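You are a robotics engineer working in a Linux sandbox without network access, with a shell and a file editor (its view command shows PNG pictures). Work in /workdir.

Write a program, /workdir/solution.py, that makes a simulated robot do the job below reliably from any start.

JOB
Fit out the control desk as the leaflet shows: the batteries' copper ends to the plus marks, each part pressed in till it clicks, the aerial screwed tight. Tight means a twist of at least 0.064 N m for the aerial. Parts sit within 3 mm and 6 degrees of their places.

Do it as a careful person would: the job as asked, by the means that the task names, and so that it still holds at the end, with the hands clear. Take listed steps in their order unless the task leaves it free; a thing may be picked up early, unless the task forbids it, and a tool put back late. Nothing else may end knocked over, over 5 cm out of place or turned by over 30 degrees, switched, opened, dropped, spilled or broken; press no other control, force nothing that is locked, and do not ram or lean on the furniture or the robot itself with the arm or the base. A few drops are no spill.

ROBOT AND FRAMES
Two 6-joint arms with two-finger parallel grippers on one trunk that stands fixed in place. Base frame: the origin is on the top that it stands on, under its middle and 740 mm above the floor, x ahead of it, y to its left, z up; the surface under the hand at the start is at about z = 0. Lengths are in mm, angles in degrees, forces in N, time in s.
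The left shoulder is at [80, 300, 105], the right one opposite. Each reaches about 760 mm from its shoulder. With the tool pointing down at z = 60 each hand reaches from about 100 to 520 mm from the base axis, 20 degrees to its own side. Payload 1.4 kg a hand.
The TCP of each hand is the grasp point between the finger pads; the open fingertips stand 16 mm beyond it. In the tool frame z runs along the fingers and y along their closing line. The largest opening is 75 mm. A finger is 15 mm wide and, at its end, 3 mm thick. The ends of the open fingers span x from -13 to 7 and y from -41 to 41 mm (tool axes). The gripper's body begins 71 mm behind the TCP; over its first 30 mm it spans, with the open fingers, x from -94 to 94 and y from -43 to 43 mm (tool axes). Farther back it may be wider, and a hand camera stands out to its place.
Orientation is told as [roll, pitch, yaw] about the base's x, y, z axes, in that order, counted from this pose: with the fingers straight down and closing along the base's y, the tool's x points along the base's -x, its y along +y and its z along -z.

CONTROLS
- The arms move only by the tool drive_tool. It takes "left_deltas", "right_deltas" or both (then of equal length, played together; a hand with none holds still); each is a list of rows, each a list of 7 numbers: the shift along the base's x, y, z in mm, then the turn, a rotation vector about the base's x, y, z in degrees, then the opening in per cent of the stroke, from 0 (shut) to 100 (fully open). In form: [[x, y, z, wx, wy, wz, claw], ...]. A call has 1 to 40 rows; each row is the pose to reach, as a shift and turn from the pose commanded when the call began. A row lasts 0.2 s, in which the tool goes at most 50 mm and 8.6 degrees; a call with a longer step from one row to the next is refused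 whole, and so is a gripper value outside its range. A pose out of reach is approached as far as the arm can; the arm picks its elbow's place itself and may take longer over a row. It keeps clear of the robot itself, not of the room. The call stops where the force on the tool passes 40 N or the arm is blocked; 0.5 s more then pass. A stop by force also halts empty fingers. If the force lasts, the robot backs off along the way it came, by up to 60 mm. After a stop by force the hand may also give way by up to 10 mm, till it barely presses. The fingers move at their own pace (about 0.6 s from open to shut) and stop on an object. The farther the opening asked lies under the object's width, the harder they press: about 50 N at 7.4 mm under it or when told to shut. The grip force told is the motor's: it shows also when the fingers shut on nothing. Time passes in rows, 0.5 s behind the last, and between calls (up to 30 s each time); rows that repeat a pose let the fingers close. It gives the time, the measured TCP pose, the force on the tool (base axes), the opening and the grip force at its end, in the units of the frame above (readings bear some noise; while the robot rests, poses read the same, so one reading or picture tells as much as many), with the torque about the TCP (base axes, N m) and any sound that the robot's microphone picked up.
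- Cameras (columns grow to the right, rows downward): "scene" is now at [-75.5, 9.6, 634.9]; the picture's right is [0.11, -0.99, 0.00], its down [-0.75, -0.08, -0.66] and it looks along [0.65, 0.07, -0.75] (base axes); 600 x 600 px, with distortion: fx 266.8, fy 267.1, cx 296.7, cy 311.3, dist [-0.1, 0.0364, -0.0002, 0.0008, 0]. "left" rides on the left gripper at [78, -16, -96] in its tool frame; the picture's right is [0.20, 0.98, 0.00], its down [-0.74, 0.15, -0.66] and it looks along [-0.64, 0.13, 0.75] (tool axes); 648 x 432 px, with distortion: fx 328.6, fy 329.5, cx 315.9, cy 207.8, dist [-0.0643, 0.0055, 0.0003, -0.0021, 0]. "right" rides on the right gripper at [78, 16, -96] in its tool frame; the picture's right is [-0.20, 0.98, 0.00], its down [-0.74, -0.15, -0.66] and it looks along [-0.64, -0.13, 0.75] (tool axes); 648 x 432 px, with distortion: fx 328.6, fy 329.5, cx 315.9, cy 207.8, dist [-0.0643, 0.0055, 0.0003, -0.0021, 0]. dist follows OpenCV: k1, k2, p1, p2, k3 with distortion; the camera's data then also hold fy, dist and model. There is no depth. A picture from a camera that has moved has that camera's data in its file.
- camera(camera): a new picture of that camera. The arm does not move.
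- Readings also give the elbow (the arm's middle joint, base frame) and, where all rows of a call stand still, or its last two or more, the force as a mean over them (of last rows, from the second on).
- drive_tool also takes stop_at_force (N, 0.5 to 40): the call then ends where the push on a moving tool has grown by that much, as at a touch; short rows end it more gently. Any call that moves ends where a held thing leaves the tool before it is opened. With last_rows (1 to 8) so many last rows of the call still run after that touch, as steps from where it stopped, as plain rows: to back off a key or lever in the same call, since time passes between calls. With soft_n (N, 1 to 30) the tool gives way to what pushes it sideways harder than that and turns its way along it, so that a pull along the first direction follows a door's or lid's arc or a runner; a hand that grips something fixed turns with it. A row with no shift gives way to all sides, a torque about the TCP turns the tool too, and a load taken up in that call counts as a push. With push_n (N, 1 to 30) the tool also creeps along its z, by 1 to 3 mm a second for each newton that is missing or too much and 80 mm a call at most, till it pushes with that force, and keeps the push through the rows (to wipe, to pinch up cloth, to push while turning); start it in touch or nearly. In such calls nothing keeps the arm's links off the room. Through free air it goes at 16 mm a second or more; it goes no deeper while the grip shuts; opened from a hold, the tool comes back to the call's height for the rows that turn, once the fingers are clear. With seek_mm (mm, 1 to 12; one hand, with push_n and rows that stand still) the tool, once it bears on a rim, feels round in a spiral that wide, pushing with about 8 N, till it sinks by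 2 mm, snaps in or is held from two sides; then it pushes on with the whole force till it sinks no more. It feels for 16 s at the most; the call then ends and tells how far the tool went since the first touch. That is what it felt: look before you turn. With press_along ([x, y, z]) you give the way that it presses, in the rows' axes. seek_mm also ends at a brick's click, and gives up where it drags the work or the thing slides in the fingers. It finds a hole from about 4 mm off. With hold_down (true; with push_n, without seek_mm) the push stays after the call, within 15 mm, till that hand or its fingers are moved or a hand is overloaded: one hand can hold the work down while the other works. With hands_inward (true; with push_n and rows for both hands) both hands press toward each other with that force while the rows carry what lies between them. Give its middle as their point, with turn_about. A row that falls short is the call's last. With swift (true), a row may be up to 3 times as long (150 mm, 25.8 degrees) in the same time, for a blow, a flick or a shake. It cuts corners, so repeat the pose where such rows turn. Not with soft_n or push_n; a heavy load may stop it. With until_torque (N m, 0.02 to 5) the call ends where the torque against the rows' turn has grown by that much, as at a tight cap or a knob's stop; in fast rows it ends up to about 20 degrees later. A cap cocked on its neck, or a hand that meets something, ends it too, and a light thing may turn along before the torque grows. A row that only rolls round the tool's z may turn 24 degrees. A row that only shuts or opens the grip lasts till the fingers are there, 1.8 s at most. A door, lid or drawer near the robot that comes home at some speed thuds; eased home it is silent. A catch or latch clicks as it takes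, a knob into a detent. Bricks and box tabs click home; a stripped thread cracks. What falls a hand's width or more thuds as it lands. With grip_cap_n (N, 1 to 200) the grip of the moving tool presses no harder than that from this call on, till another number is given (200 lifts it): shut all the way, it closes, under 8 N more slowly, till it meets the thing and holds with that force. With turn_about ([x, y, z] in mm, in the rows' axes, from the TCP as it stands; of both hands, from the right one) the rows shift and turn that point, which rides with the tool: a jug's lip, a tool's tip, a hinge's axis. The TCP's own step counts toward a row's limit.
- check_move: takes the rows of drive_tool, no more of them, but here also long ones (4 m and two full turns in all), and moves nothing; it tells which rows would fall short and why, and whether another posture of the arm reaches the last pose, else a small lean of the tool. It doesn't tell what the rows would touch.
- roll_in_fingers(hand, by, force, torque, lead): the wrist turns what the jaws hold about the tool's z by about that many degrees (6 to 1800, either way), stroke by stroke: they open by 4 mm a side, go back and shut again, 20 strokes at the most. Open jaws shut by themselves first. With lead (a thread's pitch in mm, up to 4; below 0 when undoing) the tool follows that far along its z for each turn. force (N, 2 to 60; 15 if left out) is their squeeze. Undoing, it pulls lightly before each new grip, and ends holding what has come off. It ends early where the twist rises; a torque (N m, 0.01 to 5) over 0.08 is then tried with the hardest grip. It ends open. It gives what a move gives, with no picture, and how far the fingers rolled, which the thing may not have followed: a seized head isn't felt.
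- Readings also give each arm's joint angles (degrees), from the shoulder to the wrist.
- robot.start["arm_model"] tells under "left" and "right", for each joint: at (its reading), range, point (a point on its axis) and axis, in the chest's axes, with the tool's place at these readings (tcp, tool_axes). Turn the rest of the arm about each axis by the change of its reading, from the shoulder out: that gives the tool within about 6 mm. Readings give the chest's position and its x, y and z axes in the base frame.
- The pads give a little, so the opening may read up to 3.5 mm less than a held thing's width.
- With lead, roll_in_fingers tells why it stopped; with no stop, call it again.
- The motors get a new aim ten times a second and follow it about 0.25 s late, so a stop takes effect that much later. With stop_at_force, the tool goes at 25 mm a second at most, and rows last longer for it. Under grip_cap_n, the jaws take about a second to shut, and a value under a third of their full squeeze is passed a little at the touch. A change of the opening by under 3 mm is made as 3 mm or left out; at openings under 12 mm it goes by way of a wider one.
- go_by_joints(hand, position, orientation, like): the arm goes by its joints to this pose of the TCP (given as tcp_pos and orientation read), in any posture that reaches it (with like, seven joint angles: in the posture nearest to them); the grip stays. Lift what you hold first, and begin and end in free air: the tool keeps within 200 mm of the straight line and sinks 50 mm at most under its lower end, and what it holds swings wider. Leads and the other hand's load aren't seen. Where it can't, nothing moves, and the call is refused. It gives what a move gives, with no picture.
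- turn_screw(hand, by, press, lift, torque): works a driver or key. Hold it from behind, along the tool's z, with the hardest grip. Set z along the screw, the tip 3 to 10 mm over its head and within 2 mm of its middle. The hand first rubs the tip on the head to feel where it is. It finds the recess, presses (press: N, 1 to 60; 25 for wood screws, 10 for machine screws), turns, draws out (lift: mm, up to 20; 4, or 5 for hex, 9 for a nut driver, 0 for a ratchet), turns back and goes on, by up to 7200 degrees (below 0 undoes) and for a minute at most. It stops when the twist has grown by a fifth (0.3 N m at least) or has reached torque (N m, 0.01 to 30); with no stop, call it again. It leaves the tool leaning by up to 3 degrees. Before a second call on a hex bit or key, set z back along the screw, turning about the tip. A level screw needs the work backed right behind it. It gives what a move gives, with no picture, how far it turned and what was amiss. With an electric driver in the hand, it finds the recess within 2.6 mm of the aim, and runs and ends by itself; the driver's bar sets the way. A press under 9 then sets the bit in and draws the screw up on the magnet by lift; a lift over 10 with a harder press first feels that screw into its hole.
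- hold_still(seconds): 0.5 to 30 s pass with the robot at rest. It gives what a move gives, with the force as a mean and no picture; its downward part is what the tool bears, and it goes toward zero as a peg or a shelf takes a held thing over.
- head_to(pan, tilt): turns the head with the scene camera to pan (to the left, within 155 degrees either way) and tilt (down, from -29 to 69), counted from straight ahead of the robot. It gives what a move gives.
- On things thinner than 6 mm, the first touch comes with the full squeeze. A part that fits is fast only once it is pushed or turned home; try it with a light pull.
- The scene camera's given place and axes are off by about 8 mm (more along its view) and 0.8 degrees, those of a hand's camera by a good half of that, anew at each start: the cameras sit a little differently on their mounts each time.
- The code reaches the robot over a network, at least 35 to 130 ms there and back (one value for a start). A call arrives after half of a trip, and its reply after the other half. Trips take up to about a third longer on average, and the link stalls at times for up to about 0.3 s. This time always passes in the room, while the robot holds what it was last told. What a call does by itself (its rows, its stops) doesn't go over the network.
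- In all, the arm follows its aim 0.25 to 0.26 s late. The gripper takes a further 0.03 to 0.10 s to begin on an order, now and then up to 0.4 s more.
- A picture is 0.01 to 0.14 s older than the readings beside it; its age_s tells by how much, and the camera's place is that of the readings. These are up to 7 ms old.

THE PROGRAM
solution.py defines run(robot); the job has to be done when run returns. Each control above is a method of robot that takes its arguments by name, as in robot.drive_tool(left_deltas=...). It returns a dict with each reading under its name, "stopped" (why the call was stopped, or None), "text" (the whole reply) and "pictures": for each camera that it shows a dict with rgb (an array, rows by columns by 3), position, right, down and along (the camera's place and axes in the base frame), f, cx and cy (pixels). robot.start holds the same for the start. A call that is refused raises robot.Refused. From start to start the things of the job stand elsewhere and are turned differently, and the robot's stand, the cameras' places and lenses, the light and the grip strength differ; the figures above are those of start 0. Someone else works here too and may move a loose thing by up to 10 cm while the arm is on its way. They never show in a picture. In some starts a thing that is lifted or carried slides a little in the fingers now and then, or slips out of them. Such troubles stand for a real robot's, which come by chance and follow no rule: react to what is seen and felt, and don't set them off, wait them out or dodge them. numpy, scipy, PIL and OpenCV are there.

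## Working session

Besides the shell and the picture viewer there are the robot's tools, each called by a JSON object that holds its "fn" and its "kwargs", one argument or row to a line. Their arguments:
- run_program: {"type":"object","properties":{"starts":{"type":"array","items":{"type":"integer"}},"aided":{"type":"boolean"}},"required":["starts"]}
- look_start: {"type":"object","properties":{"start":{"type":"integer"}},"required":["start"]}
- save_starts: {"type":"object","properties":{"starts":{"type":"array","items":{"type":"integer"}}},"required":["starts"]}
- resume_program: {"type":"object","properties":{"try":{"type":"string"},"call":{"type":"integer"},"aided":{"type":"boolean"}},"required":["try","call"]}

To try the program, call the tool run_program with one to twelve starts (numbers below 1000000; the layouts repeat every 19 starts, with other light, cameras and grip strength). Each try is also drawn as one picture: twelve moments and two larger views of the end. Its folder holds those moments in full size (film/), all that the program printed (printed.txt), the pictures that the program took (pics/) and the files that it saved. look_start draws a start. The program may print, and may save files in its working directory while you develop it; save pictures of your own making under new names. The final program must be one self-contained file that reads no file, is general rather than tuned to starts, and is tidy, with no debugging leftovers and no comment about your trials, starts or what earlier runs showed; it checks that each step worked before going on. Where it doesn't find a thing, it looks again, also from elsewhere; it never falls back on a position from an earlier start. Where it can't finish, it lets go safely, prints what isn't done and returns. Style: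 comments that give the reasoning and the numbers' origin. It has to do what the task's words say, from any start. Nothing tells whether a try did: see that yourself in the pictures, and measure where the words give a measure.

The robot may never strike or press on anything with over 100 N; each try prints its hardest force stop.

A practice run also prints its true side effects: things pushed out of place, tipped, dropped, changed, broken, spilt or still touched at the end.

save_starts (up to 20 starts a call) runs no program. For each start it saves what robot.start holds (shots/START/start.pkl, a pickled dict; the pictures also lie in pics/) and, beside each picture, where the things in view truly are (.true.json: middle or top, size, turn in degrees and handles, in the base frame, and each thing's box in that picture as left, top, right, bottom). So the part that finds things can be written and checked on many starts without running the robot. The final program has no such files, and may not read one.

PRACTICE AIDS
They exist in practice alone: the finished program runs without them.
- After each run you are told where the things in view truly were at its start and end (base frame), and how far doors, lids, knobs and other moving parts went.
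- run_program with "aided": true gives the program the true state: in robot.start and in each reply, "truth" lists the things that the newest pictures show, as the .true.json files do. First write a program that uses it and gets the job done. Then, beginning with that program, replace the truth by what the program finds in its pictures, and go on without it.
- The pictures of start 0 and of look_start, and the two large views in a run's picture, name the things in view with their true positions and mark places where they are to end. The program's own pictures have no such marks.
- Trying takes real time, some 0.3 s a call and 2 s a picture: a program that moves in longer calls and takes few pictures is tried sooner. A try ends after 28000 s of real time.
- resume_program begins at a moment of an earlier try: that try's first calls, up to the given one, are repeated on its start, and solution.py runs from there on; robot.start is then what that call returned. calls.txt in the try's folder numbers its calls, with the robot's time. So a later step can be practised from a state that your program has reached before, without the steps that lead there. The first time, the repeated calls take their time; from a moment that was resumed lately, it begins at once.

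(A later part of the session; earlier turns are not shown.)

```bash
cd /workdir; cat src/48_finding.py src/50_space.py
```

```text
# ---------------------------------------------------------------------------
# Finding a loose part: blobs of its colour, then guesses at how it lies, then edge fits
# ---------------------------------------------------------------------------


class Ground:
    """What parts lie on: the table, and terraces on it given as (pose of the top, half sizes)."""

    def __init__(self, *terraces):
        self.terraces = terraces
        self.levels = [0.0] + [pose[2, 3] for pose, _ in terraces]

    def height(self, points):
        flat = points.reshape(-1, 3)
        height = np.zeros(len(flat))
        for pose, half in self.terraces:
            height[(abs(apply(inverse(pose), flat)[:, :2]) < half).all(1)] = pose[2, 3]
        return height.reshape(points.shape[:-1])

    def lift(self, kind, poses):
        """How far a part at each of the poses has to go up (or down) to just touch what is under it."""
        points = apply(poses, kind.rims)
        height = self.height(points)
        under = height < apply(poses, [kind.middle])[..., 2] + 5  # anything higher is a wall beside it
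        return (np.where(under, height, 0.0) + kind.lip - points[..., 2]).max(-1)


def come_to_rest(kind, pose, ground):
    """Lowers a part that lies level onto the ground, or tips it over an edge."""
    centre = apply(pose, [kind.centre])[0]
    tips = [STILL]
    if np.ptp(ground.height(apply(pose, kind.rims))) > 0:
        tips += [rot_z(way) @ rot_y(angle) @ rot_z(-way) for angle in range(2, 22, 2)
                 for way in heading(pose[:2, 0]) + np.array((0, 180) if kind is BATTERY else SQUARE)]
    poses = shift(*centre) @ np.array(tips) @ shift(*-centre) @ pose
    lift = ground.lift(kind, poses)
    return shift(z=lift.min()) @ poses[lift.argmin()]


def settled(kind, pose, ground):
    """How a part comes to lie that is let go at this pose: in the nearest of its rests."""
    ups = (np.array(kind.rests)[:, None] @ kind.twins)[..., 2, :3].reshape(-1, 3)  # in the part's own frame
    turn = Rotation.align_vectors([pose[2, :3]], [ups[np.argmax(ups @ pose[2, :3])]])[0]
    pose = pose @ nudged(shift(*kind.centre), np.r_[0, 0, 0, turn.as_rotvec(degrees=True)]) @ shift(*-kind.centre)
    return shift(z=ground.lift(kind, pose)) @ pose


def colour_match(view, kind, poses):
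    """For each pose, how well the picture has the part's colours where they would be."""
    matches = []
    for colour in dict(kind.fill):
        pixels = view.project(apply(poses, np.concatenate([points for own, points in kind.fill if own == colour])))
        shown = view.shows(pixels)
        matches.append(((view.lookup(view.like(colour), pixels) * shown).sum(-1) + 0.5) / (shown.sum(-1) + 1))
    return np.mean(matches, 0)


# The word on the radio's top, a millimetre to each character.
RADIO_LABEL = ("#####....#....####...#...###..",
               "##.##...###...##.##..#..##.##.",
               "#...##..###...#...#######...##",
               "#####..#####..#...#######...##",
               "#####..#####..#...####.##...##",
               "#..##..##..#####.##..#..##.##.",
               "#...#..#...#..####...#...###..")


def label_match(view, pose):
    """The correlation of the picture with the word on the radio's top; 0 if that face doesn't show."""
    ink = np.array([[letter == "#" for letter in row] for row in RADIO_LABEL], float)
    y, x = grid(np.arange(3, -4, -1), np.arange(-14.5, 15))
    points = np.c_[x, y, np.full(len(x), 34)]
    shown = view.sees(apply(pose, points))
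    if unit(view.eye - apply(pose, points).mean(0)) @ pose[:3, 2] < 0.2 or shown.mean() < 0.5:
        return 0.0
    slips = shift(*grid(*[np.arange(-2, 2.1, 0.5)] * 2))  # the pose may be that far off
    rgb = view.lookup(view.rgb, view.project(apply(pose @ slips, points[shown])))
    return np.corrcoef(ink.ravel()[shown], rgb[..., 0] / (rgb[..., 2] + 0.02))[0, 1:].max()


def right_way_round(view, pose):
    """The radio's outline is nearly the same four ways round; the word on its top tells them apart."""
    fits = [fit_loose(view, RADIO, pose @ shift(z=17) @ turn @ shift(z=-17), 4.0)
            for turn in (STILL, rot_x(180), rot_y(180), rot_z(180))]
    matches = [label_match(view, each.pose) for each in fits]
    if max(matches) > 0.5:
        return [fits[np.argmax(matches)]]
    for each in fits:  # a bare end face is the underside; with neither end in view it stays in doubt
        facing = unit(view.eye - apply(each.pose, [RADIO.middle])[0]) @ each.pose[:3, 2]
        legible = norm(view.eye - pose[:3, 3]) < 260 and each.pose[2, 2] > -0.5
        each.score *= np.interp(facing * legible, [-0.45, -0.25, 0.25, 0.45], [0.85, 0.55, 0.55, 0.3])
    return fits


def judged(view, kind, found):
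    """Adds a score of 0..1 to a fit: edges found and colours met, less where much of the part is hidden."""
    seen = view.sees(apply(found.pose, kind.skin)).mean()
    found.score = found.share * min(1.0, colour_match(view, kind, found.pose) / 0.75) * ramp(seen, 0.1, 0.6)
    found.view = view
    return found


def fit_loose(view, kind, pose, reach=5.0):
    """Fits a part that rests on something. reach: how many mm it may be off."""
    tipped = min(angle_between(pose[2, :3], rest[2, :3]) for rest in kind.rests) > 1.5
    lean = 4.0 if tipped else 1.0
    pixels = max(3.0, reach * view.focal[0] / norm(pose[:3, 3] - view.eye))
    return judged(view, kind, fit(kind.shape, pose, [view], [10, 10, 2.5, lean, lean, 15], (pixels, pixels / 2 + 1, 2.5, 2)))


def fit_again(view, kind, pose):
    """Fits a part that lies within some millimetres of this pose."""
    found = fit_loose(view, kind, pose, 7.0)
    if kind is COVER and found.score > 0.3:  # it has no colour to go by, and its long sides still fit when it is off lengthwise
        return max((fit_loose(view, kind, found.pose @ shift(x), 5.0) for x in either_way(0, 6, 12, 18)), key=lambda each: each.score)
    return found


def blobs(view, kind):
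    """The pixels of each patch of the part's colour that has about the right size."""
    mask = (view.like(kind.colour) > 0.45) & (view.blocked == 0)
    mask = cv2.morphologyEx(mask.astype(np.uint8), cv2.MORPH_CLOSE, np.ones((5, 5), np.uint8))
    for outline in cv2.findContours(mask, cv2.RETR_EXTERNAL, cv2.CHAIN_APPROX_SIMPLE)[0]:
        area, pixels = cv2.contourArea(outline), outline[:, 0].astype(float)
        if area > 6:
            spot = view.on_plane([pixels.mean(0)], 20.0)
            distance = norm(spot[0] - view.eye)
            full = np.prod(np.sort(np.ptp(kind.mark, axis=0))[1:]) * (view.focal[0] / distance) ** 2
            if 0.1 * full < area < 3.5 * full and distance < 900:
                yield pixels


COMPASS = rot_z(np.arange(0, 360, 30))[:, :2, 0]


def guesses(view, kind, blob, rest, ground, height):
    """The likeliest poses of a part that lies so on ground of this height, if the blob is its mark."""
    reach = (blob @ COMPASS.T).max(0)
    middle = 2 * reach @ COMPASS / len(COMPASS)
    ray = view.rays([middle])[0]
    poses = rot_z(np.arange(0, 360, 10)) @ rest
    marks = apply(poses, [middle_of(kind.mark)])[:, 0]
    spot = view.on_plane([middle], marks[0, 2] + height)
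    if height not in ground.height(spot + np.c_[10 * COMPASS, np.zeros(len(COMPASS))]):
        return
    poses[:, :3, 3] += spot - marks
    misfit = abs((view.project(apply(poses, kind.mark)) @ COMPASS.T).max(1) - reach).mean(1) / np.ptp(blob, axis=0).mean()
    match = colour_match(view, kind, poses) - misfit
    peaks = np.flatnonzero((match >= np.roll(match, 1)) & (match >= np.roll(match, -1)) & (match > 0.35))
    for pose in poses[peaks[np.argsort(-match[peaks])][:3 if kind is RADIO else 1]]:
        rested = come_to_rest(kind, pose, ground)
        yield shift(*ray[:2] * (rested - pose)[2, 3] / ray[2]) @ rested


def find_loose(view, kind, ground, wanted):
    """Fits for the parts of this kind that lie on the ground, at places for which wanted() holds."""
    if kind is COVER:
        return find_cover(view, ground, wanted)
    found = []
    for blob in blobs(view, kind):
        if not wanted(view.on_plane([blob.mean(0)] * 3, np.array([10.0, 35.0, 60.0]))).any():
            continue
        fits = []
        for (order, rest), height in itertools.product(enumerate(kind.rests), ground.levels):
            for pose in guesses(view, kind, blob, rest, ground, height):
                if wanted(apply(pose, [kind.middle]))[0]:
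                    fits.append(fit_loose(view, kind, pose))
                    fits[-1].score *= 1.0 if order < 2 else 0.9  # the odd ways only come of a fall
        if not fits:
            continue
        best = max(fits, key=lambda f: f.score * f.count**0.3)
        if kind is RADIO:
            fits = right_way_round(view, best.pose)
        elif kind is JOYSTICK and best.pose[2, 2] > 0.9:  # its round cap says nothing of its turn
            fits += [fit_loose(view, kind, best.pose @ rot_z(turn)) for turn in (22, 45, 68)]
        found.append(max(fits, key=lambda f: f.score * f.count**0.3))
    return found


def find_cover(view, ground, wanted):
    """The cover is nearly the mat's colour, so its guesses come from its outline."""
    rim = Edges.rectangle((0, 0, 9), (62, 42), "any", 12.0)
    plate = np.c_[(*grid((-45, -15, 15, 45), (-28, 28)), np.full(8, 9))]
    x, y = grid(np.arange(40, 560, 6.0), np.arange(-520, 520, 6.0))
    spots = np.c_[x, y, np.zeros(len(x))]
    spots[:, 2] = np.where(ground.height(spots) > BOARD_TOP, DESK_TOP, BOARD_TOP)  # it spans the bay
    spots = spots[view.sees(spots + 20 * UP) & wanted(spots) & (norm(spots - view.eye) < 520)]
    slate = cv2.blur(view.like("slate"), (9, 9))
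    spots = spots[view.lookup(slate, view.project(spots + 15 * UP)) > 0.25]
    if not len(spots):
        return []
    field, starts = edge_field(view, 2.0), []
    for turn in rot_z(np.arange(0, 180, 5)):
        points = apply(turn, rim.points) + spots[:, None]
        pixels = view.project(points)
        along = unit(view.project(points + apply(turn, rim.along)) - pixels)
        scores = edge_scores(view, field, pixels, along[..., ::-1] * [1, -1])
        scores *= view.lookup(slate, view.project(apply(turn, plate) + spots[:, None])).mean(1) + 0.3
        starts.append((scores.max(), shift(*spots[scores.argmax()]) @ turn))
    starts.sort(key=lambda start: -start[0])
    fits = [fit_again(view, COVER, rested) for _, pose in starts[:3] for rested in (pose, come_to_rest(COVER, pose, ground))]
    return [max(fits, key=lambda f: f.score)]


def slide(x, z, swing):
    """How a part can move between flat pads, which pinch it 8 mm beyond the TCP."""
    return shift(x, 0, z + 8) @ rot_y(swing) @ shift(z=-8)


SLIDES = [slide(*move) for move in ((0, 0, 0), (5, 0, 0), (-5, 0, 0), (0, 5, 0), (0, -5, 0), (0, 10, 0))]
SLIDES += [slide(0, 0, swing) for swing in either_way(7, 15, 28)]
WIDE_SWINGS = [slide(0, 0, swing) for swing in either_way(42, 56, 70, 85, 100, 115, 130)]


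def support(view, model, pose):
    """-1..1: each rim that is there speaks for the pose, each wrong colour just inside or outside of one against it."""
    _, pixels, normals, colours = view.edges_of(model, pose)
    if len(pixels) < 8:
        return -1.0
    found, clear = view.nearest_edges(pixels, normals, colours, 2)
    evidence = clear * ramp(abs(found), 1.4, 0.6)
    for colour in set(colours) - {"any", "slate"}:
        chosen = colours == colour
        inside, outside = ([pixels[chosen] + way * k * normals[chosen] for k in (2, 3.5)] for way in (-1, 1))
        # Glints and shade spoil the colour inside a true rim. Outside it much is dark, and the desk has marks in the parts' colours.
        own, shaded = (view.lookup(view.like(each), np.array(inside)).max(0) for each in (colour.replace("dark", "dim"), "dark"))
        beyond = view.lookup(view.like(colour), np.array(outside)).min(0) * (colour != "dark" and not view.blockers)
        against = (1 - evidence[chosen]) * (1 - own) * (1 - 0.7 * shaded)
        evidence[chosen] = (evidence[chosen] * (0.3 + 0.7 * own) - against) * (1 - beyond) - 0.4 * beyond
    return evidence.sum() / (len(evidence) + 3)


def edges_on(view, kind, pose):
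    """A model of whatever edges show on a part in this picture: rims, creases, print and glints."""
    field = edge_field(view, 0.8)
    pixels = np.argwhere(cv2.Canny(np.uint8(180 * np.sqrt(view.rgb.mean(2).clip(0, 2))), 25, 50, L2gradient=True))[::2, ::-1].astype(float)
    outline = view.project(apply(pose, kind.shape.corners))
    pixels = pixels[view.shows(pixels) & (abs(pixels - middle_of(outline)) < np.ptp(outline, axis=0) / 2 + 3).all(1)]
    if not len(pixels):
        return kind.shape
    camera = inverse(pose) @ view.pose
    rays = view.rays(pixels) @ pose[:3, :3]
    crossings = np.array([solid.crossing(camera[None, :3, 3], rays, 0.6) for solid in kind.shape.solids])
    depth = np.where(crossings[:, 0] < crossings[:, 1], crossings[:, 0], np.inf).min(0)
    across = unit(view.lookup(field, pixels)) @ camera[:3, :2].T
    hit = depth < np.inf
    return Outline(Edges(camera[:3, 3] + depth[hit, None] * rays[hit], np.cross(across, rays)[hit], across[hit], "any"))


def find_in_hand(view, kind, in_hand, earlier):
    """How a part lies in the fingers, from a view in the tool's frame.

    earlier: the views in which it lay as in_hand says. Gives its pose, the support for that, and whether it has moved.
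    """
    def fitted(views, start, mm):
        spread = [mm, 0.2, mm, 0.3, 2 * mm, 0.3] if earlier else [mm, 0.7, mm, 1.5, 2 * mm, 1.5]
        return fit(kind.held, start, views, spread, (3 * mm + 2, 2 * mm + 1, 3, 2)).pose

    def best(merit, poses, doubt):
        def worth(pose):
            move = pose @ inverse(in_hand)
            mm = norm(apply(move, skin) - skin).mean()
            shown = norm(view.project(apply(move, rims)) - view.project(rims)).sum() / (len(rims) + 1e-9) / 3  # 3 px to the mm
            return merit(pose) - doubt(mm) - 0.04 * max(mm - 2.5 * shown, 0)  # a move that hardly shows is mostly noise

        return max(poses, key=worth)

    def outline(pose):
        return support(view, kind.held, pose)

    skin, rims = apply(in_hand, kind.skin), view.edges_of(kind.held, in_hand)[0]
    poses = [fitted([view], in_hand, 1.2)]
    for moves, enough in ((SLIDES, 0.8), (WIDE_SWINGS, 0.25)):
        if max(map(outline, poses)) < enough:
            poses += [fitted([view], move @ in_hand, 2.5) for move in moves]
    if not earlier:
        pose = best(outline, poses, lambda mm: min(0.025 * mm, 0.25))
        return pose, outline(pose), True
    # Holes and marks behind a part offer edges of its own shape, so a move has to carry along all that was seen on it.
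    marks = edges_on(earlier[-1], kind, in_hand)
    poses += [fit(marks, pose, [view], [1, 0.1, 1, 0.1, 2, 0.1], (3, 2)).pose for pose in [in_hand, *poses]]
    pose = best(lambda pose: outline(pose) + 1.5 * support(view, marks, pose), [in_hand, *poses],
                lambda mm: min(0.06 * mm, 0.12 + 0.01 * mm, 0.25) + 0.06 * (mm > 0))
    if pose is not in_hand:
        return pose, outline(pose), True
    # It lies still, so all its pictures, with their different backgrounds, bear on one pose.
    views = [*earlier[:2], *earlier[2:][-1:], view]

    def overall(pose):
        return np.mean([support(each, kind.held, pose) for each in views])

    pose = best(overall, [in_hand, fitted(views, best(overall, poses, lambda mm: 0.025 * mm), 1.0)],
                lambda mm: 0.025 * mm + 0.04 * (mm > 0))
    return pose, overall(pose), False


# ---------------------------------------------------------------------------
# Keeping clear: the arm is a set of spheres (x, y, z, radius), all else is boxes and drums
# ---------------------------------------------------------------------------

FAR = 40.0  # clearances are only told apart up to here

# One finger, with y counted from its pad: points on its skin near the tip, spheres farther up.
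# It is a broad blade, flat toward the camera and flaring to a heel on the other side.
FINGER_SPHERES = np.array(
    [(x, y, z, 0.0) for z, back, thick in ((16, -4.2, 2.7), (7, -12, 4.3), (-2, -19.5, 5.9), (-12, -28, 7.6))
     for x in (FRONT, (FRONT + back) / 2, back) for y in (0, thick)]
    + [(x, r, z, r + 2) for z, back, r in ((-24, -41, 6.5), (-38, -60, 9.0), (-54, -80, 13.0))
       for x in np.linspace(FRONT - r, back + r, 3)]
    + [(-88, y, -57, 8.0) for y in (6, 21)])
BODY_SPHERES = np.array(
    [(x, y, -75, 17.0) for x in (-79, -44, -9) for y in (-30, 0, 30)]
    + [(-44, 0, z, 33.0) for z in (-110, -145, -180)] + [(-82, 0, -98, 17.0), (20, 0, -128, 20.0)])


def carried(pose, spheres):
    centres = apply(pose, spheres[:, :3])
    return np.concatenate([centres, np.broadcast_to(spheres[:, 3:], centres.shape[:-1] + (1,))], -1)


def hand_spheres(hand, width):
    fingers = [(FINGER_SPHERES + [0, width / 2, 0, 0]) * [1, side, 1, 1] for side in (-1, 1)]
    return np.concatenate([*fingers, BODY_SPHERES, [(88, -18 * SIDE[hand], -108, 20.0), (54, -11 * SIDE[hand], -119, 16.0)]])


def link_spheres(hand, q):
    """Spheres along the forearm and the wrist."""
    _, elbow, pitch, _, _ = link_frames(hand, q)
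    forearm = np.array([(x, 0, FOREARM[1], 38.0) for x in np.linspace(60, FOREARM[0], 5)])
    return np.concatenate([carried(elbow, forearm), carried(pitch, np.array([(40, 0, 20, 36.0), (65, 0, 68, 46.0)]))], -2)


def clearance(spheres, boxes, far=FAR):
    """The least distance from a set of spheres, or from each set of a stack, to any of the boxes; far at the most."""
    flat = spheres.reshape(-1, 4)
    room, low, bottom = np.full(len(flat), float(far)), np.arange(len(flat)), flat[:, 2] - flat[:, 3]
    extents = [abs(pose[:3, :3]) @ half[[0, -2, -1]] + far for pose, half in boxes]
    for (pose, half), extent in sorted(zip(boxes, extents), key=lambda each: -each[0][0][2, 3] - each[1][2]):
        middle = pose[:3, 3]
        low = low[bottom[low] < middle[2] + extent[2]]  # the boxes come tallest first
        near = low[abs(flat[low, 1] - middle[1]) - flat[low, 3] < extent[1]]
        near = near[abs(flat[near, 0] - middle[0]) - flat[near, 3] < extent[0]]
        local = (flat[near, :3] - middle) @ pose[:3, :3]
        beyond = (abs(local) if len(half) == 3 else np.c_[norm(local[:, :2]), abs(local[:, 2])]) - half
        distance = norm(np.maximum(beyond, 0)) + np.minimum(beyond.max(1), 0) - flat[near, 3]
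        room[near] = np.minimum(room[near], distance)
    return room.reshape(spheres.shape[:-1]).min(-1)


def arm_boxes(hand, q):
    """Boxes round an arm that stands still."""
    shoulder, elbow, pitch, yaw, tool = link_frames(hand, q)
    return [box(shoulder, (-45, 45), (-50, 50), (0, UPPER_ARM + 45)), box(elbow, (0, 280), (-45, 45), (-20, 100)),
            box(pitch, (0, 115), (-45, 45), (-45, 100)), box(tool, (-95, 110), (-65, 65), (-170, TIP))]


def own_clearance(hand, q):
    """How far the hand is from where the robot would refuse to bring it nearer to itself. Three balls
    and the robot's parts as rods are fitted to the answers of check_move, good to about 15 mm."""
    shoulder, *_, tool = link_frames(hand, q)
    balls = carried(tool, np.array([(-28, 0, -72, 92.0), (74, -17 * SIDE[hand], -120, 59), (-10, 0, 0, 60)]))
    centres, foot = balls[..., :3], BASE[hand]

    def beside(points, low, high):
        return norm(points - np.clip(points, low, high))

    upper_arm = beside(apply(inverse(shoulder), centres), (9, 0, 2), (9, 0, UPPER_ARM))
    base, plate = beside(centres - foot, (0, 0, 0), (0, 0, 72)) - 19, beside(centres - foot, (0, -85, 30), (0, 85, 30))
    pole, beam = beside(centres, (-27, 0, 0), (-27, 0, 700)), beside(centres, (0, -300, 12), (0, 300, 12))
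    return (np.min([upper_arm, base, plate, pole, beam], 0) - balls[..., 3]).min(-1)


TABLE = box(np.eye(4), (-300, 900), (-900, 900), (-100, 0))
CAMERA_POLE = drum(np.eye(4), 45, (0, 700))
BASE_PLATES = [box(shift(*foot), (-37, 37), (-100, 100), (0, 10)) for foot in BASE.values()]
ARM_FEET = [([lathed([(0, 40), (130, 40)], "dark", sides=8)], shift(*foot)) for foot in BASE.values()]
```

```bash
cd /workdir; cat src/55_arm.py src/60_bench.py
```

```text
# ---------------------------------------------------------------------------
# Moving one arm. Poses handed to an Arm are true ones; it turns them into readings.
# ---------------------------------------------------------------------------

ROW_MM, ROW_DEGREES = 42.0, 8.0  # a little under what one row may do
JOINT_STIFFNESS = np.array([80.0, 140.0, 70.0, 10.0, 10.0, 10.0])  # N m / rad, from pressing on a firm top


def poses_between(start, end, mm, degrees):
    """Evenly spaced poses on the straight way to end, the last being end."""
    step = gap(start, end)
    count = int(max(1, np.ceil(norm(step[:3]) / mm), np.ceil(norm(step[3:]) / degrees)))
    return [nudged(start, step * (k + 1) / count) for k in range(count)]


def joints_between(hand, start, end):
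    """Joint angles on the straight way through joint space, one row apart."""
    probe = forward(hand, np.linspace(start, end, 9))
    turns = np.degrees(Rotation.from_matrix(probe[1:, :3, :3] @ np.swapaxes(probe[:-1, :3, :3], 1, 2)).magnitude())
    rows = 8 * max(norm(np.diff(probe[:, :3, 3], axis=0)).max() / ROW_MM, turns.max() / ROW_DEGREES)
    return np.linspace(start, end, int(np.ceil(max(rows, abs(end - start).max() / 12, 1))) + 1)[1:]


class Setback(Exception):
    """A step didn't work out; the job goes on from whatever is seen next."""


class Stopped(Setback):
    """A call ended before its last row."""


class OutOfReach(Setback):
    pass


class Arm:
    def __init__(self, robot, hand, calibration):
        self.robot, self.hand, self.calibration = robot, hand, calibration
        self.mount, self.balance = nominal_mount(hand), np.ones(3)
        self.opening = OPEN  # as asked for
        self.load = None  # the Thing in the fingers
        self.in_hand = STILL  # its pose in the tool's frame
        self.earlier = []  # the views in which it lay so
        self.taken_at = STILL  # the tool's pose when it took hold
        self.sounds = []
        self.note(robot.start)
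        self.aim = self.read  # the commanded pose, which the rows count from

    def listen(self, reply):
        self.sounds += [line for line in reply.get("text", "").splitlines() if line.startswith("heard")]
        return reply

    @property
    def clicked(self):
        return any(word in sound for sound in self.sounds for word in ("snap", "click"))

    def note(self, reply):
        self.read = shift(*reply[self.hand + "_tcp_pos"])
        turn = Rotation.from_euler("xyz", reply[self.hand + "_orientation"], degrees=True)
        self.read[:3, :3] = turn.as_matrix() @ TOOL_DOWN[:3, :3]
        self.q = solve(self.hand, self.read)
        self.width = reply[self.hand + "_gripper_width"]
        self.force, self.moment = np.array(reply[self.hand + "_wrist_force"]), np.array(reply[self.hand + "_moment"])

    @property
    def tool(self):
        return self.calibration.tool(self.hand, self.q)

    def reading_for(self, tool):
        reading = forward(self.hand, self.calibration.joints(self.hand, tool))
        if not np.isfinite(reading).all():
            raise OutOfReach("a pose is out of reach")
        return reading

    def spheres(self, opening=0.0):
        """The hand and what it holds, in the tool's frame."""
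        own = hand_spheres(self.hand, max(self.width, opening))
        return own if self.load is None else np.r_[own, carried(self.in_hand, self.load.kind.spheres)]

    def rows(self, aims):
        return [[*map(float, gap(self.aim, aim)), 100 * self.opening / OPEN] for aim in aims]

    def play(self, aims, opening=None, **options):
        """Drives through the aims, one a row. The fingers go to a new opening half way."""
        aims = [pose for a, b in zip([self.aim, *aims], aims) for pose in poses_between(a, b, 48.0, 8.4)]
        kept = len(aims) // 2
        while len(aims):
            rows = self.rows(aims[:40])
            if opening is not None and kept < len(rows):
                self.opening = float(np.clip(opening, 0, OPEN))
                rows[max(kept, 0):] = self.rows(aims[max(kept, 0):40])
            # A rotation vector wraps round at half a turn, so a call ends before that.
            count = next((k for k, row in enumerate(rows) if norm(row[3:6]) > 170), len(rows))
            reply = self.listen(self.robot.drive_tool(**{self.hand + "_deltas": rows[:count]}, **options))
            self.note(reply)
            self.aim, aims, kept = aims[count - 1], aims[count:], kept - count
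            if reply["stopped"]:
                self.aim = self.read
                raise Stopped(reply["stopped"])
            if "out of reach" in reply["text"]:
                self.aim = self.read
                raise OutOfReach("the arm fell short of a pose")

    def along(self, route):
        """The aims along a route of read joint angles."""
        route = [solve(self.hand, self.aim), *route]
        return forward(self.hand, np.concatenate([joints_between(self.hand, a, b) for a, b in zip(route, route[1:])]))

    def follow(self, route, opening=None):
        """Drives through free air."""
        self.play(self.along(route), opening)
        mm, degrees = apart(self.aim, self.read)
        if mm > 6 or degrees > 2.5:  # more than friction explains: an earlier stop has moved the commanded pose
            self.aim = self.read

    def allows(self, aims):
        """Whether the robot itself would go through these aims. It only has to be asked near its own body."""
        if own_clearance(self.hand, solve(self.hand, np.array(aims))).min() > 45:
            return True
        return "short" not in self.listen(self.robot.check_move(**{self.hand + "_deltas": self.rows(aims)}))["text"]

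    def can_pass(self, route, tools):
        """Whether it would follow the route and then go through these poses."""
        aims = self.along(route)
        return self.allows([*aims[::-1][::len(aims) // 30 + 1][::-1], *self.reading_for(tools)])

    def straight(self, tool, mm=12.0):
        self.play(poses_between(self.aim, self.reading_for(tool), mm, 5.0))

    def rise(self, height, mm=7.0):
        """Goes straight up, and tells whether the hand did rise. A part that holds it down would drag the desk along."""
        start = self.tool
        with suppress(Stopped):
            self.straight(shift(z=height) @ start, mm)
        return (self.tool - start)[2, 3] > 0.5 * height - 3

    def ease(self, tool, steps):
        """Goes to the pose in a few short calls. Friction leaves the hand a millimetre or two
        off its command, so each call also makes up for most of the last one's miss."""
        start, way = self.read, gap(self.read, self.reading_for(tool))
        for done in range(steps):
            miss = gap(self.read, nudged(start, way * done / steps))
            self.play(poses_between(self.aim, nudged(self.aim, way / steps + 0.7 * miss), 6.0, 3.0))
        log("    ease miss", gap(self.tool, tool))  #DEV

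    def lower(self, most):
        """Goes straight down in short steps until the hand no longer follows. Friction alone can hold back one step, but not two."""
        heights = [np.inf, self.read[2, 3]]
        for _ in np.arange(0, most, 2.5):
            self.play([shift(z=-2.5) @ self.aim])
            heights.append(self.read[2, 3])
            if heights[-3] - heights[-1] < 2.0:
                break

    def pushing(self, aim, force):
        """The command that makes the soft joints push the held part straight down while the hand stays at aim."""
        q = solve(self.hand, aim)
        tools = forward(self.hand, q + np.r_[np.zeros((1, 6)), 0.1 * np.eye(6)])
        heights = apply(tools @ self.in_hand, [self.load.kind.middle])[:, 0, 2]
        levers = np.degrees(heights[0] - heights[1:]) / 0.1 / 1000  # m
        return forward(self.hand, np.clip(q + np.degrees(force * levers / JOINT_STIFFNESS), JOINT_MIN + 1, JOINT_MAX - 1))

    def grip(self, opening, **options):
        self.play([self.aim], opening, **options)

    def view(self, picture, tool=None):
        tool = self.tool if tool is None else tool
        view = View(picture, tool @ self.mount, self.balance)
        cover_hand(view, tool, self.width)
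        return view

    def look(self):
        return self.view(self.listen(self.robot.camera(camera=self.hand))["pictures"][self.hand])


class Push:
    """A downward push, from where the arm has been lined up."""

    def __init__(self, arm):
        self.arm, self.rest, self.force = arm, arm.aim, 0.0

    def to(self, force):
        arm = self.arm
        self.rest = shift(z=arm.read[2, 3] - self.rest[2, 3]) @ self.rest  # it follows the part as that sinks
        aims = [arm.aim]
        for step in np.linspace(self.force, force, max(4, int(abs(force - self.force) / 5) + 2))[1:]:
            aims += poses_between(aims[-1], arm.pushing(self.rest, step), 25.0, ROW_DEGREES)
        if force > self.force and not arm.allows(aims):
            raise OutOfReach("the arm can't push there")
        self.force = force
        arm.play(aims[1:] + aims[-1:])

    def release(self):
        """The links bend under a hard push, so the height at rest is only read under a light one."""
        if self.force > 8:
            self.to(2.0)
        self.to(0.0)


# ---------------------------------------------------------------------------
# What is known of the bench, kept up to date from every picture
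# ---------------------------------------------------------------------------

FOUND = 0.42  # least score of a fit that is believed
SURE = 0.6  # from here on it needs no second look


class Thing:
    """A loose part. Its pose rests on the ground as that is known; in its last picture,
    which the arm's sag had placed a little wrongly, it seemed higher by rise."""

    def __init__(self, kind):
        self.kind, self.pose, self.rise = kind, STILL, 0.0
        self.score, self.view, self.range = 0.0, None, np.inf

    @property
    def place(self):
        return apply(self.pose, [self.kind.middle])[0]

    def update(self, found, ground):
        self.rise = -np.clip(ground.lift(self.kind, found.pose), -6, 6)
        self.pose, self.score, self.view = shift(z=-self.rise) @ found.pose, max(self.score, found.score), found.view
        self.range = norm(self.place - found.view.eye)


class Bench:
    def __init__(self, picture):
        view = View(picture, None, neutralising(picture["rgb"]))
        board, board_score = board_from_above(view)
        desk, desk_score = desk_from_above(view, board.pose)
        log("scene", desk, board_score, desk_score)  #DEV
        if min(board_score, desk_score) < 0.4:
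            raise Setback("the board and the desk aren't in view")
        self.board, self.leaflet = level(board.pose, BOARD_TOP), level(leaflet_from_above(view, board.pose).pose, 0.0)
        self.calibration = Calibration(desk)
        self.seats, self.things = all_seats(), []
        self.outline = DeskOutline(self.seats)
        self.plus = np.zeros(len(CRADLES))
        self.surveyed = self.desk_in_doubt = False
        self.spilled = False  # a part has been lost, so the desk's top has to be searched as well
        self.gone = []  # places near which a part has been lost
        self.failures = []  # (hand, tool pose, extra cost) of grasps and fits that went wrong
        self.mishaps = 0.0  # for each hold on the kind of part in hand, an extra cost for what has gone wrong with it
        self.leeway = 0.0  # by how much all margins have been cut, for a part that can't be taken otherwise

    @property
    def desk(self):
        return self.calibration.desk

    def move_all(self, change):
        """The calibration has shifted the frame in which everything was placed."""
        self.board, self.leaflet = level(change @ self.board, BOARD_TOP), level(change @ self.leaflet, 0.0)
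        for thing in self.things:
            thing.pose = change @ thing.pose

    def fitted(self, without=None):
        return [(seat.kind, self.desk @ seat.local) for seat in self.seats if seat.filled and seat is not without]

    def parts(self, without=None):
        """(kind, pose) of the loose and the fitted parts. without: a Thing or a Seat."""
        return [(thing.kind, thing.pose) for thing in self.things if thing is not without] + self.fitted(without)

    def ground(self):
        bay = self.desk @ shift(*BAY, COVER_TOP if self.outline.bay_covered else BAY_FLOOR)
        return Ground((self.board, BOARD_HALF), *[(self.desk, DESK_HALF), (bay, BAY_HALF)] * self.spilled)

    def floor(self):
        return [TABLE, *placed(self.board, [BOARD_SLAB, *PEGS])]

    def clutter(self, without=None):
        """All that stands on the ground, but for the desk."""
        boxes = [CAMERA_POLE, *BASE_PLATES, *placed(self.board, [STAND_BLOCK, *BESIDE_BOARD]), *placed(self.leaflet, [LEAFLET_SHEET])]
        boxes += [each for kind, pose in self.parts(without) for each in placed(pose, kind.bulk)]
        return boxes if self.surveyed else [*boxes, UNSEEN]

    def obstacles(self, without=None):
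        return [TABLE, *placed(self.board, [BOARD_SLAB]), *placed(self.desk, DESK_BULK), *self.clutter(without)]

    def blockers(self):
        return [(DESK_BODY, self.desk), (STAND_BODY, self.board), (LEAFLET_BODY, self.leaflet)]

    def in_zone(self, points):
        """Which points lie where loose parts can be: on or round the board, and not in a fitted part."""
        inside = (abs(apply(inverse(self.board), points)[:, :2]) < np.add(BOARD_HALF, ZONE_MARGIN)).all(1)
        for kind, pose in self.fitted():
            inside &= norm(points - apply(pose, [kind.middle])) > 11
        return inside

    def loose(self, kind):
        return [thing for thing in self.things if thing.kind is kind]

    def wanting(self, kind, score=0.0):
        """How many parts of this kind are neither fitted nor known this well."""
        return (sum(seat.kind is kind and not seat.filled for seat in self.seats)
                - sum(thing.score >= score for thing in self.loose(kind)))

    def doubt(self, thing):
        thing.score = min(thing.score, FOUND)

    def lose(self, thing, places):
        self.things.remove(thing)
        self.gone += places

    def mark(self, seat, filled):
        seat.filled, seat.home, seat.presses = filled, False, 0

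    def empty(self, seat):
        """The seat's part has to be looked for anew."""
        self.mark(seat, False)
        self.spilled = True
        self.gone.append((self.desk @ seat.local)[:3, 3])

    def read_marks(self, view, desk):
        self.plus += plus_evidence(view, desk)
        for seat, evidence in zip(self.seats, self.plus):
            seat.local = shift(*seat.local[:3, 3]) @ rot_z(0 if evidence > 0 else 180)

    def absorb(self, view):
        """Follows the known things in a hand's picture, and looks for the missing ones."""
        self.follow_fixtures(view)
        for thing in list(self.things):
            self.follow_thing(view, thing)
        for kind in KINDS:
            if self.wanting(kind, SURE) > 0:
                for found in find_loose(view, kind, self.ground(), lambda points: self.in_zone(points) & view.sees(points)):
                    if found.score > FOUND:
                        self.add(kind, found)

    def follow_fixtures(self, view):
        slight = [3, 3, 1, 0.1, 0.1, 0.5]
        view.blockers = self.blockers()
        board = fit(MAT_OUTLINE, self.board, [view], slight, (10, 6, 3, 2))
        view.blockers = view.blockers[:1]
        leaflet = fit(LEAFLET_OUTLINE, self.leaflet, [view], slight, (10, 6, 3, 2))
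        if board.share > 0.5 and board.count > 20:
            self.board = level(board.pose, BOARD_TOP)
        if leaflet.share > 0.5 and leaflet.count > 20:
            self.leaflet = level(leaflet.pose, 0.0)
        view.blockers = self.blockers()

    def follow_thing(self, view, thing):
        kind, skin = thing.kind, apply(thing.pose, thing.kind.skin)
        distance, shown = norm(thing.place - view.eye), view.sees(skin)
        if distance > 330 or shown.mean() < 0.4:
            return
        found = fit_again(view, kind, thing.pose)
        if found.score > FOUND:
            if distance < max(220, thing.range):
                found.score = min(found.score, thing.score)  # following a fit doesn't settle which way round it is
                thing.update(found, self.ground())
            return
        for other, pose in self.parts(thing):
            shown &= ~hidden_by(other.shape.solids, pose, skin, view.eye, 3.0)
        if shown.mean() > 0.6 and distance < 260:
            log("    doubt", kind.name, thing.place, found.score, colour_match(view, kind, thing.pose))  #DEV
            self.doubt(thing)
            if colour_match(view, kind, thing.pose) < 0.2:
                self.lose(thing, [thing.place])

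    def add(self, kind, found):
        place = apply(found.pose, [kind.middle])[0]
        # Two parts can't be in one place; a lying joystick looks a little like a battery.
        rivals = [thing for thing in self.things if norm(thing.place - place) < (22 if thing.kind is kind else 16)]
        if any(thing.score >= found.score for thing in rivals) or not self.in_zone(place[None])[0]:
            return
        log("    found", kind.name, place, "up", found.pose[2, :3], round(found.score, 2), [t.kind.name for t in rivals])  #DEV
        new = next((thing for thing in rivals if thing.kind is kind), Thing(kind))
        new.update(found, self.ground())
        self.things = [thing for thing in self.things if thing not in rivals] + [new]
        if self.wanting(kind) < 0:  # there are no spare parts, so the weakest is a false or a stale one
            self.things.remove(min(self.loose(kind), key=lambda thing: thing.score))
```

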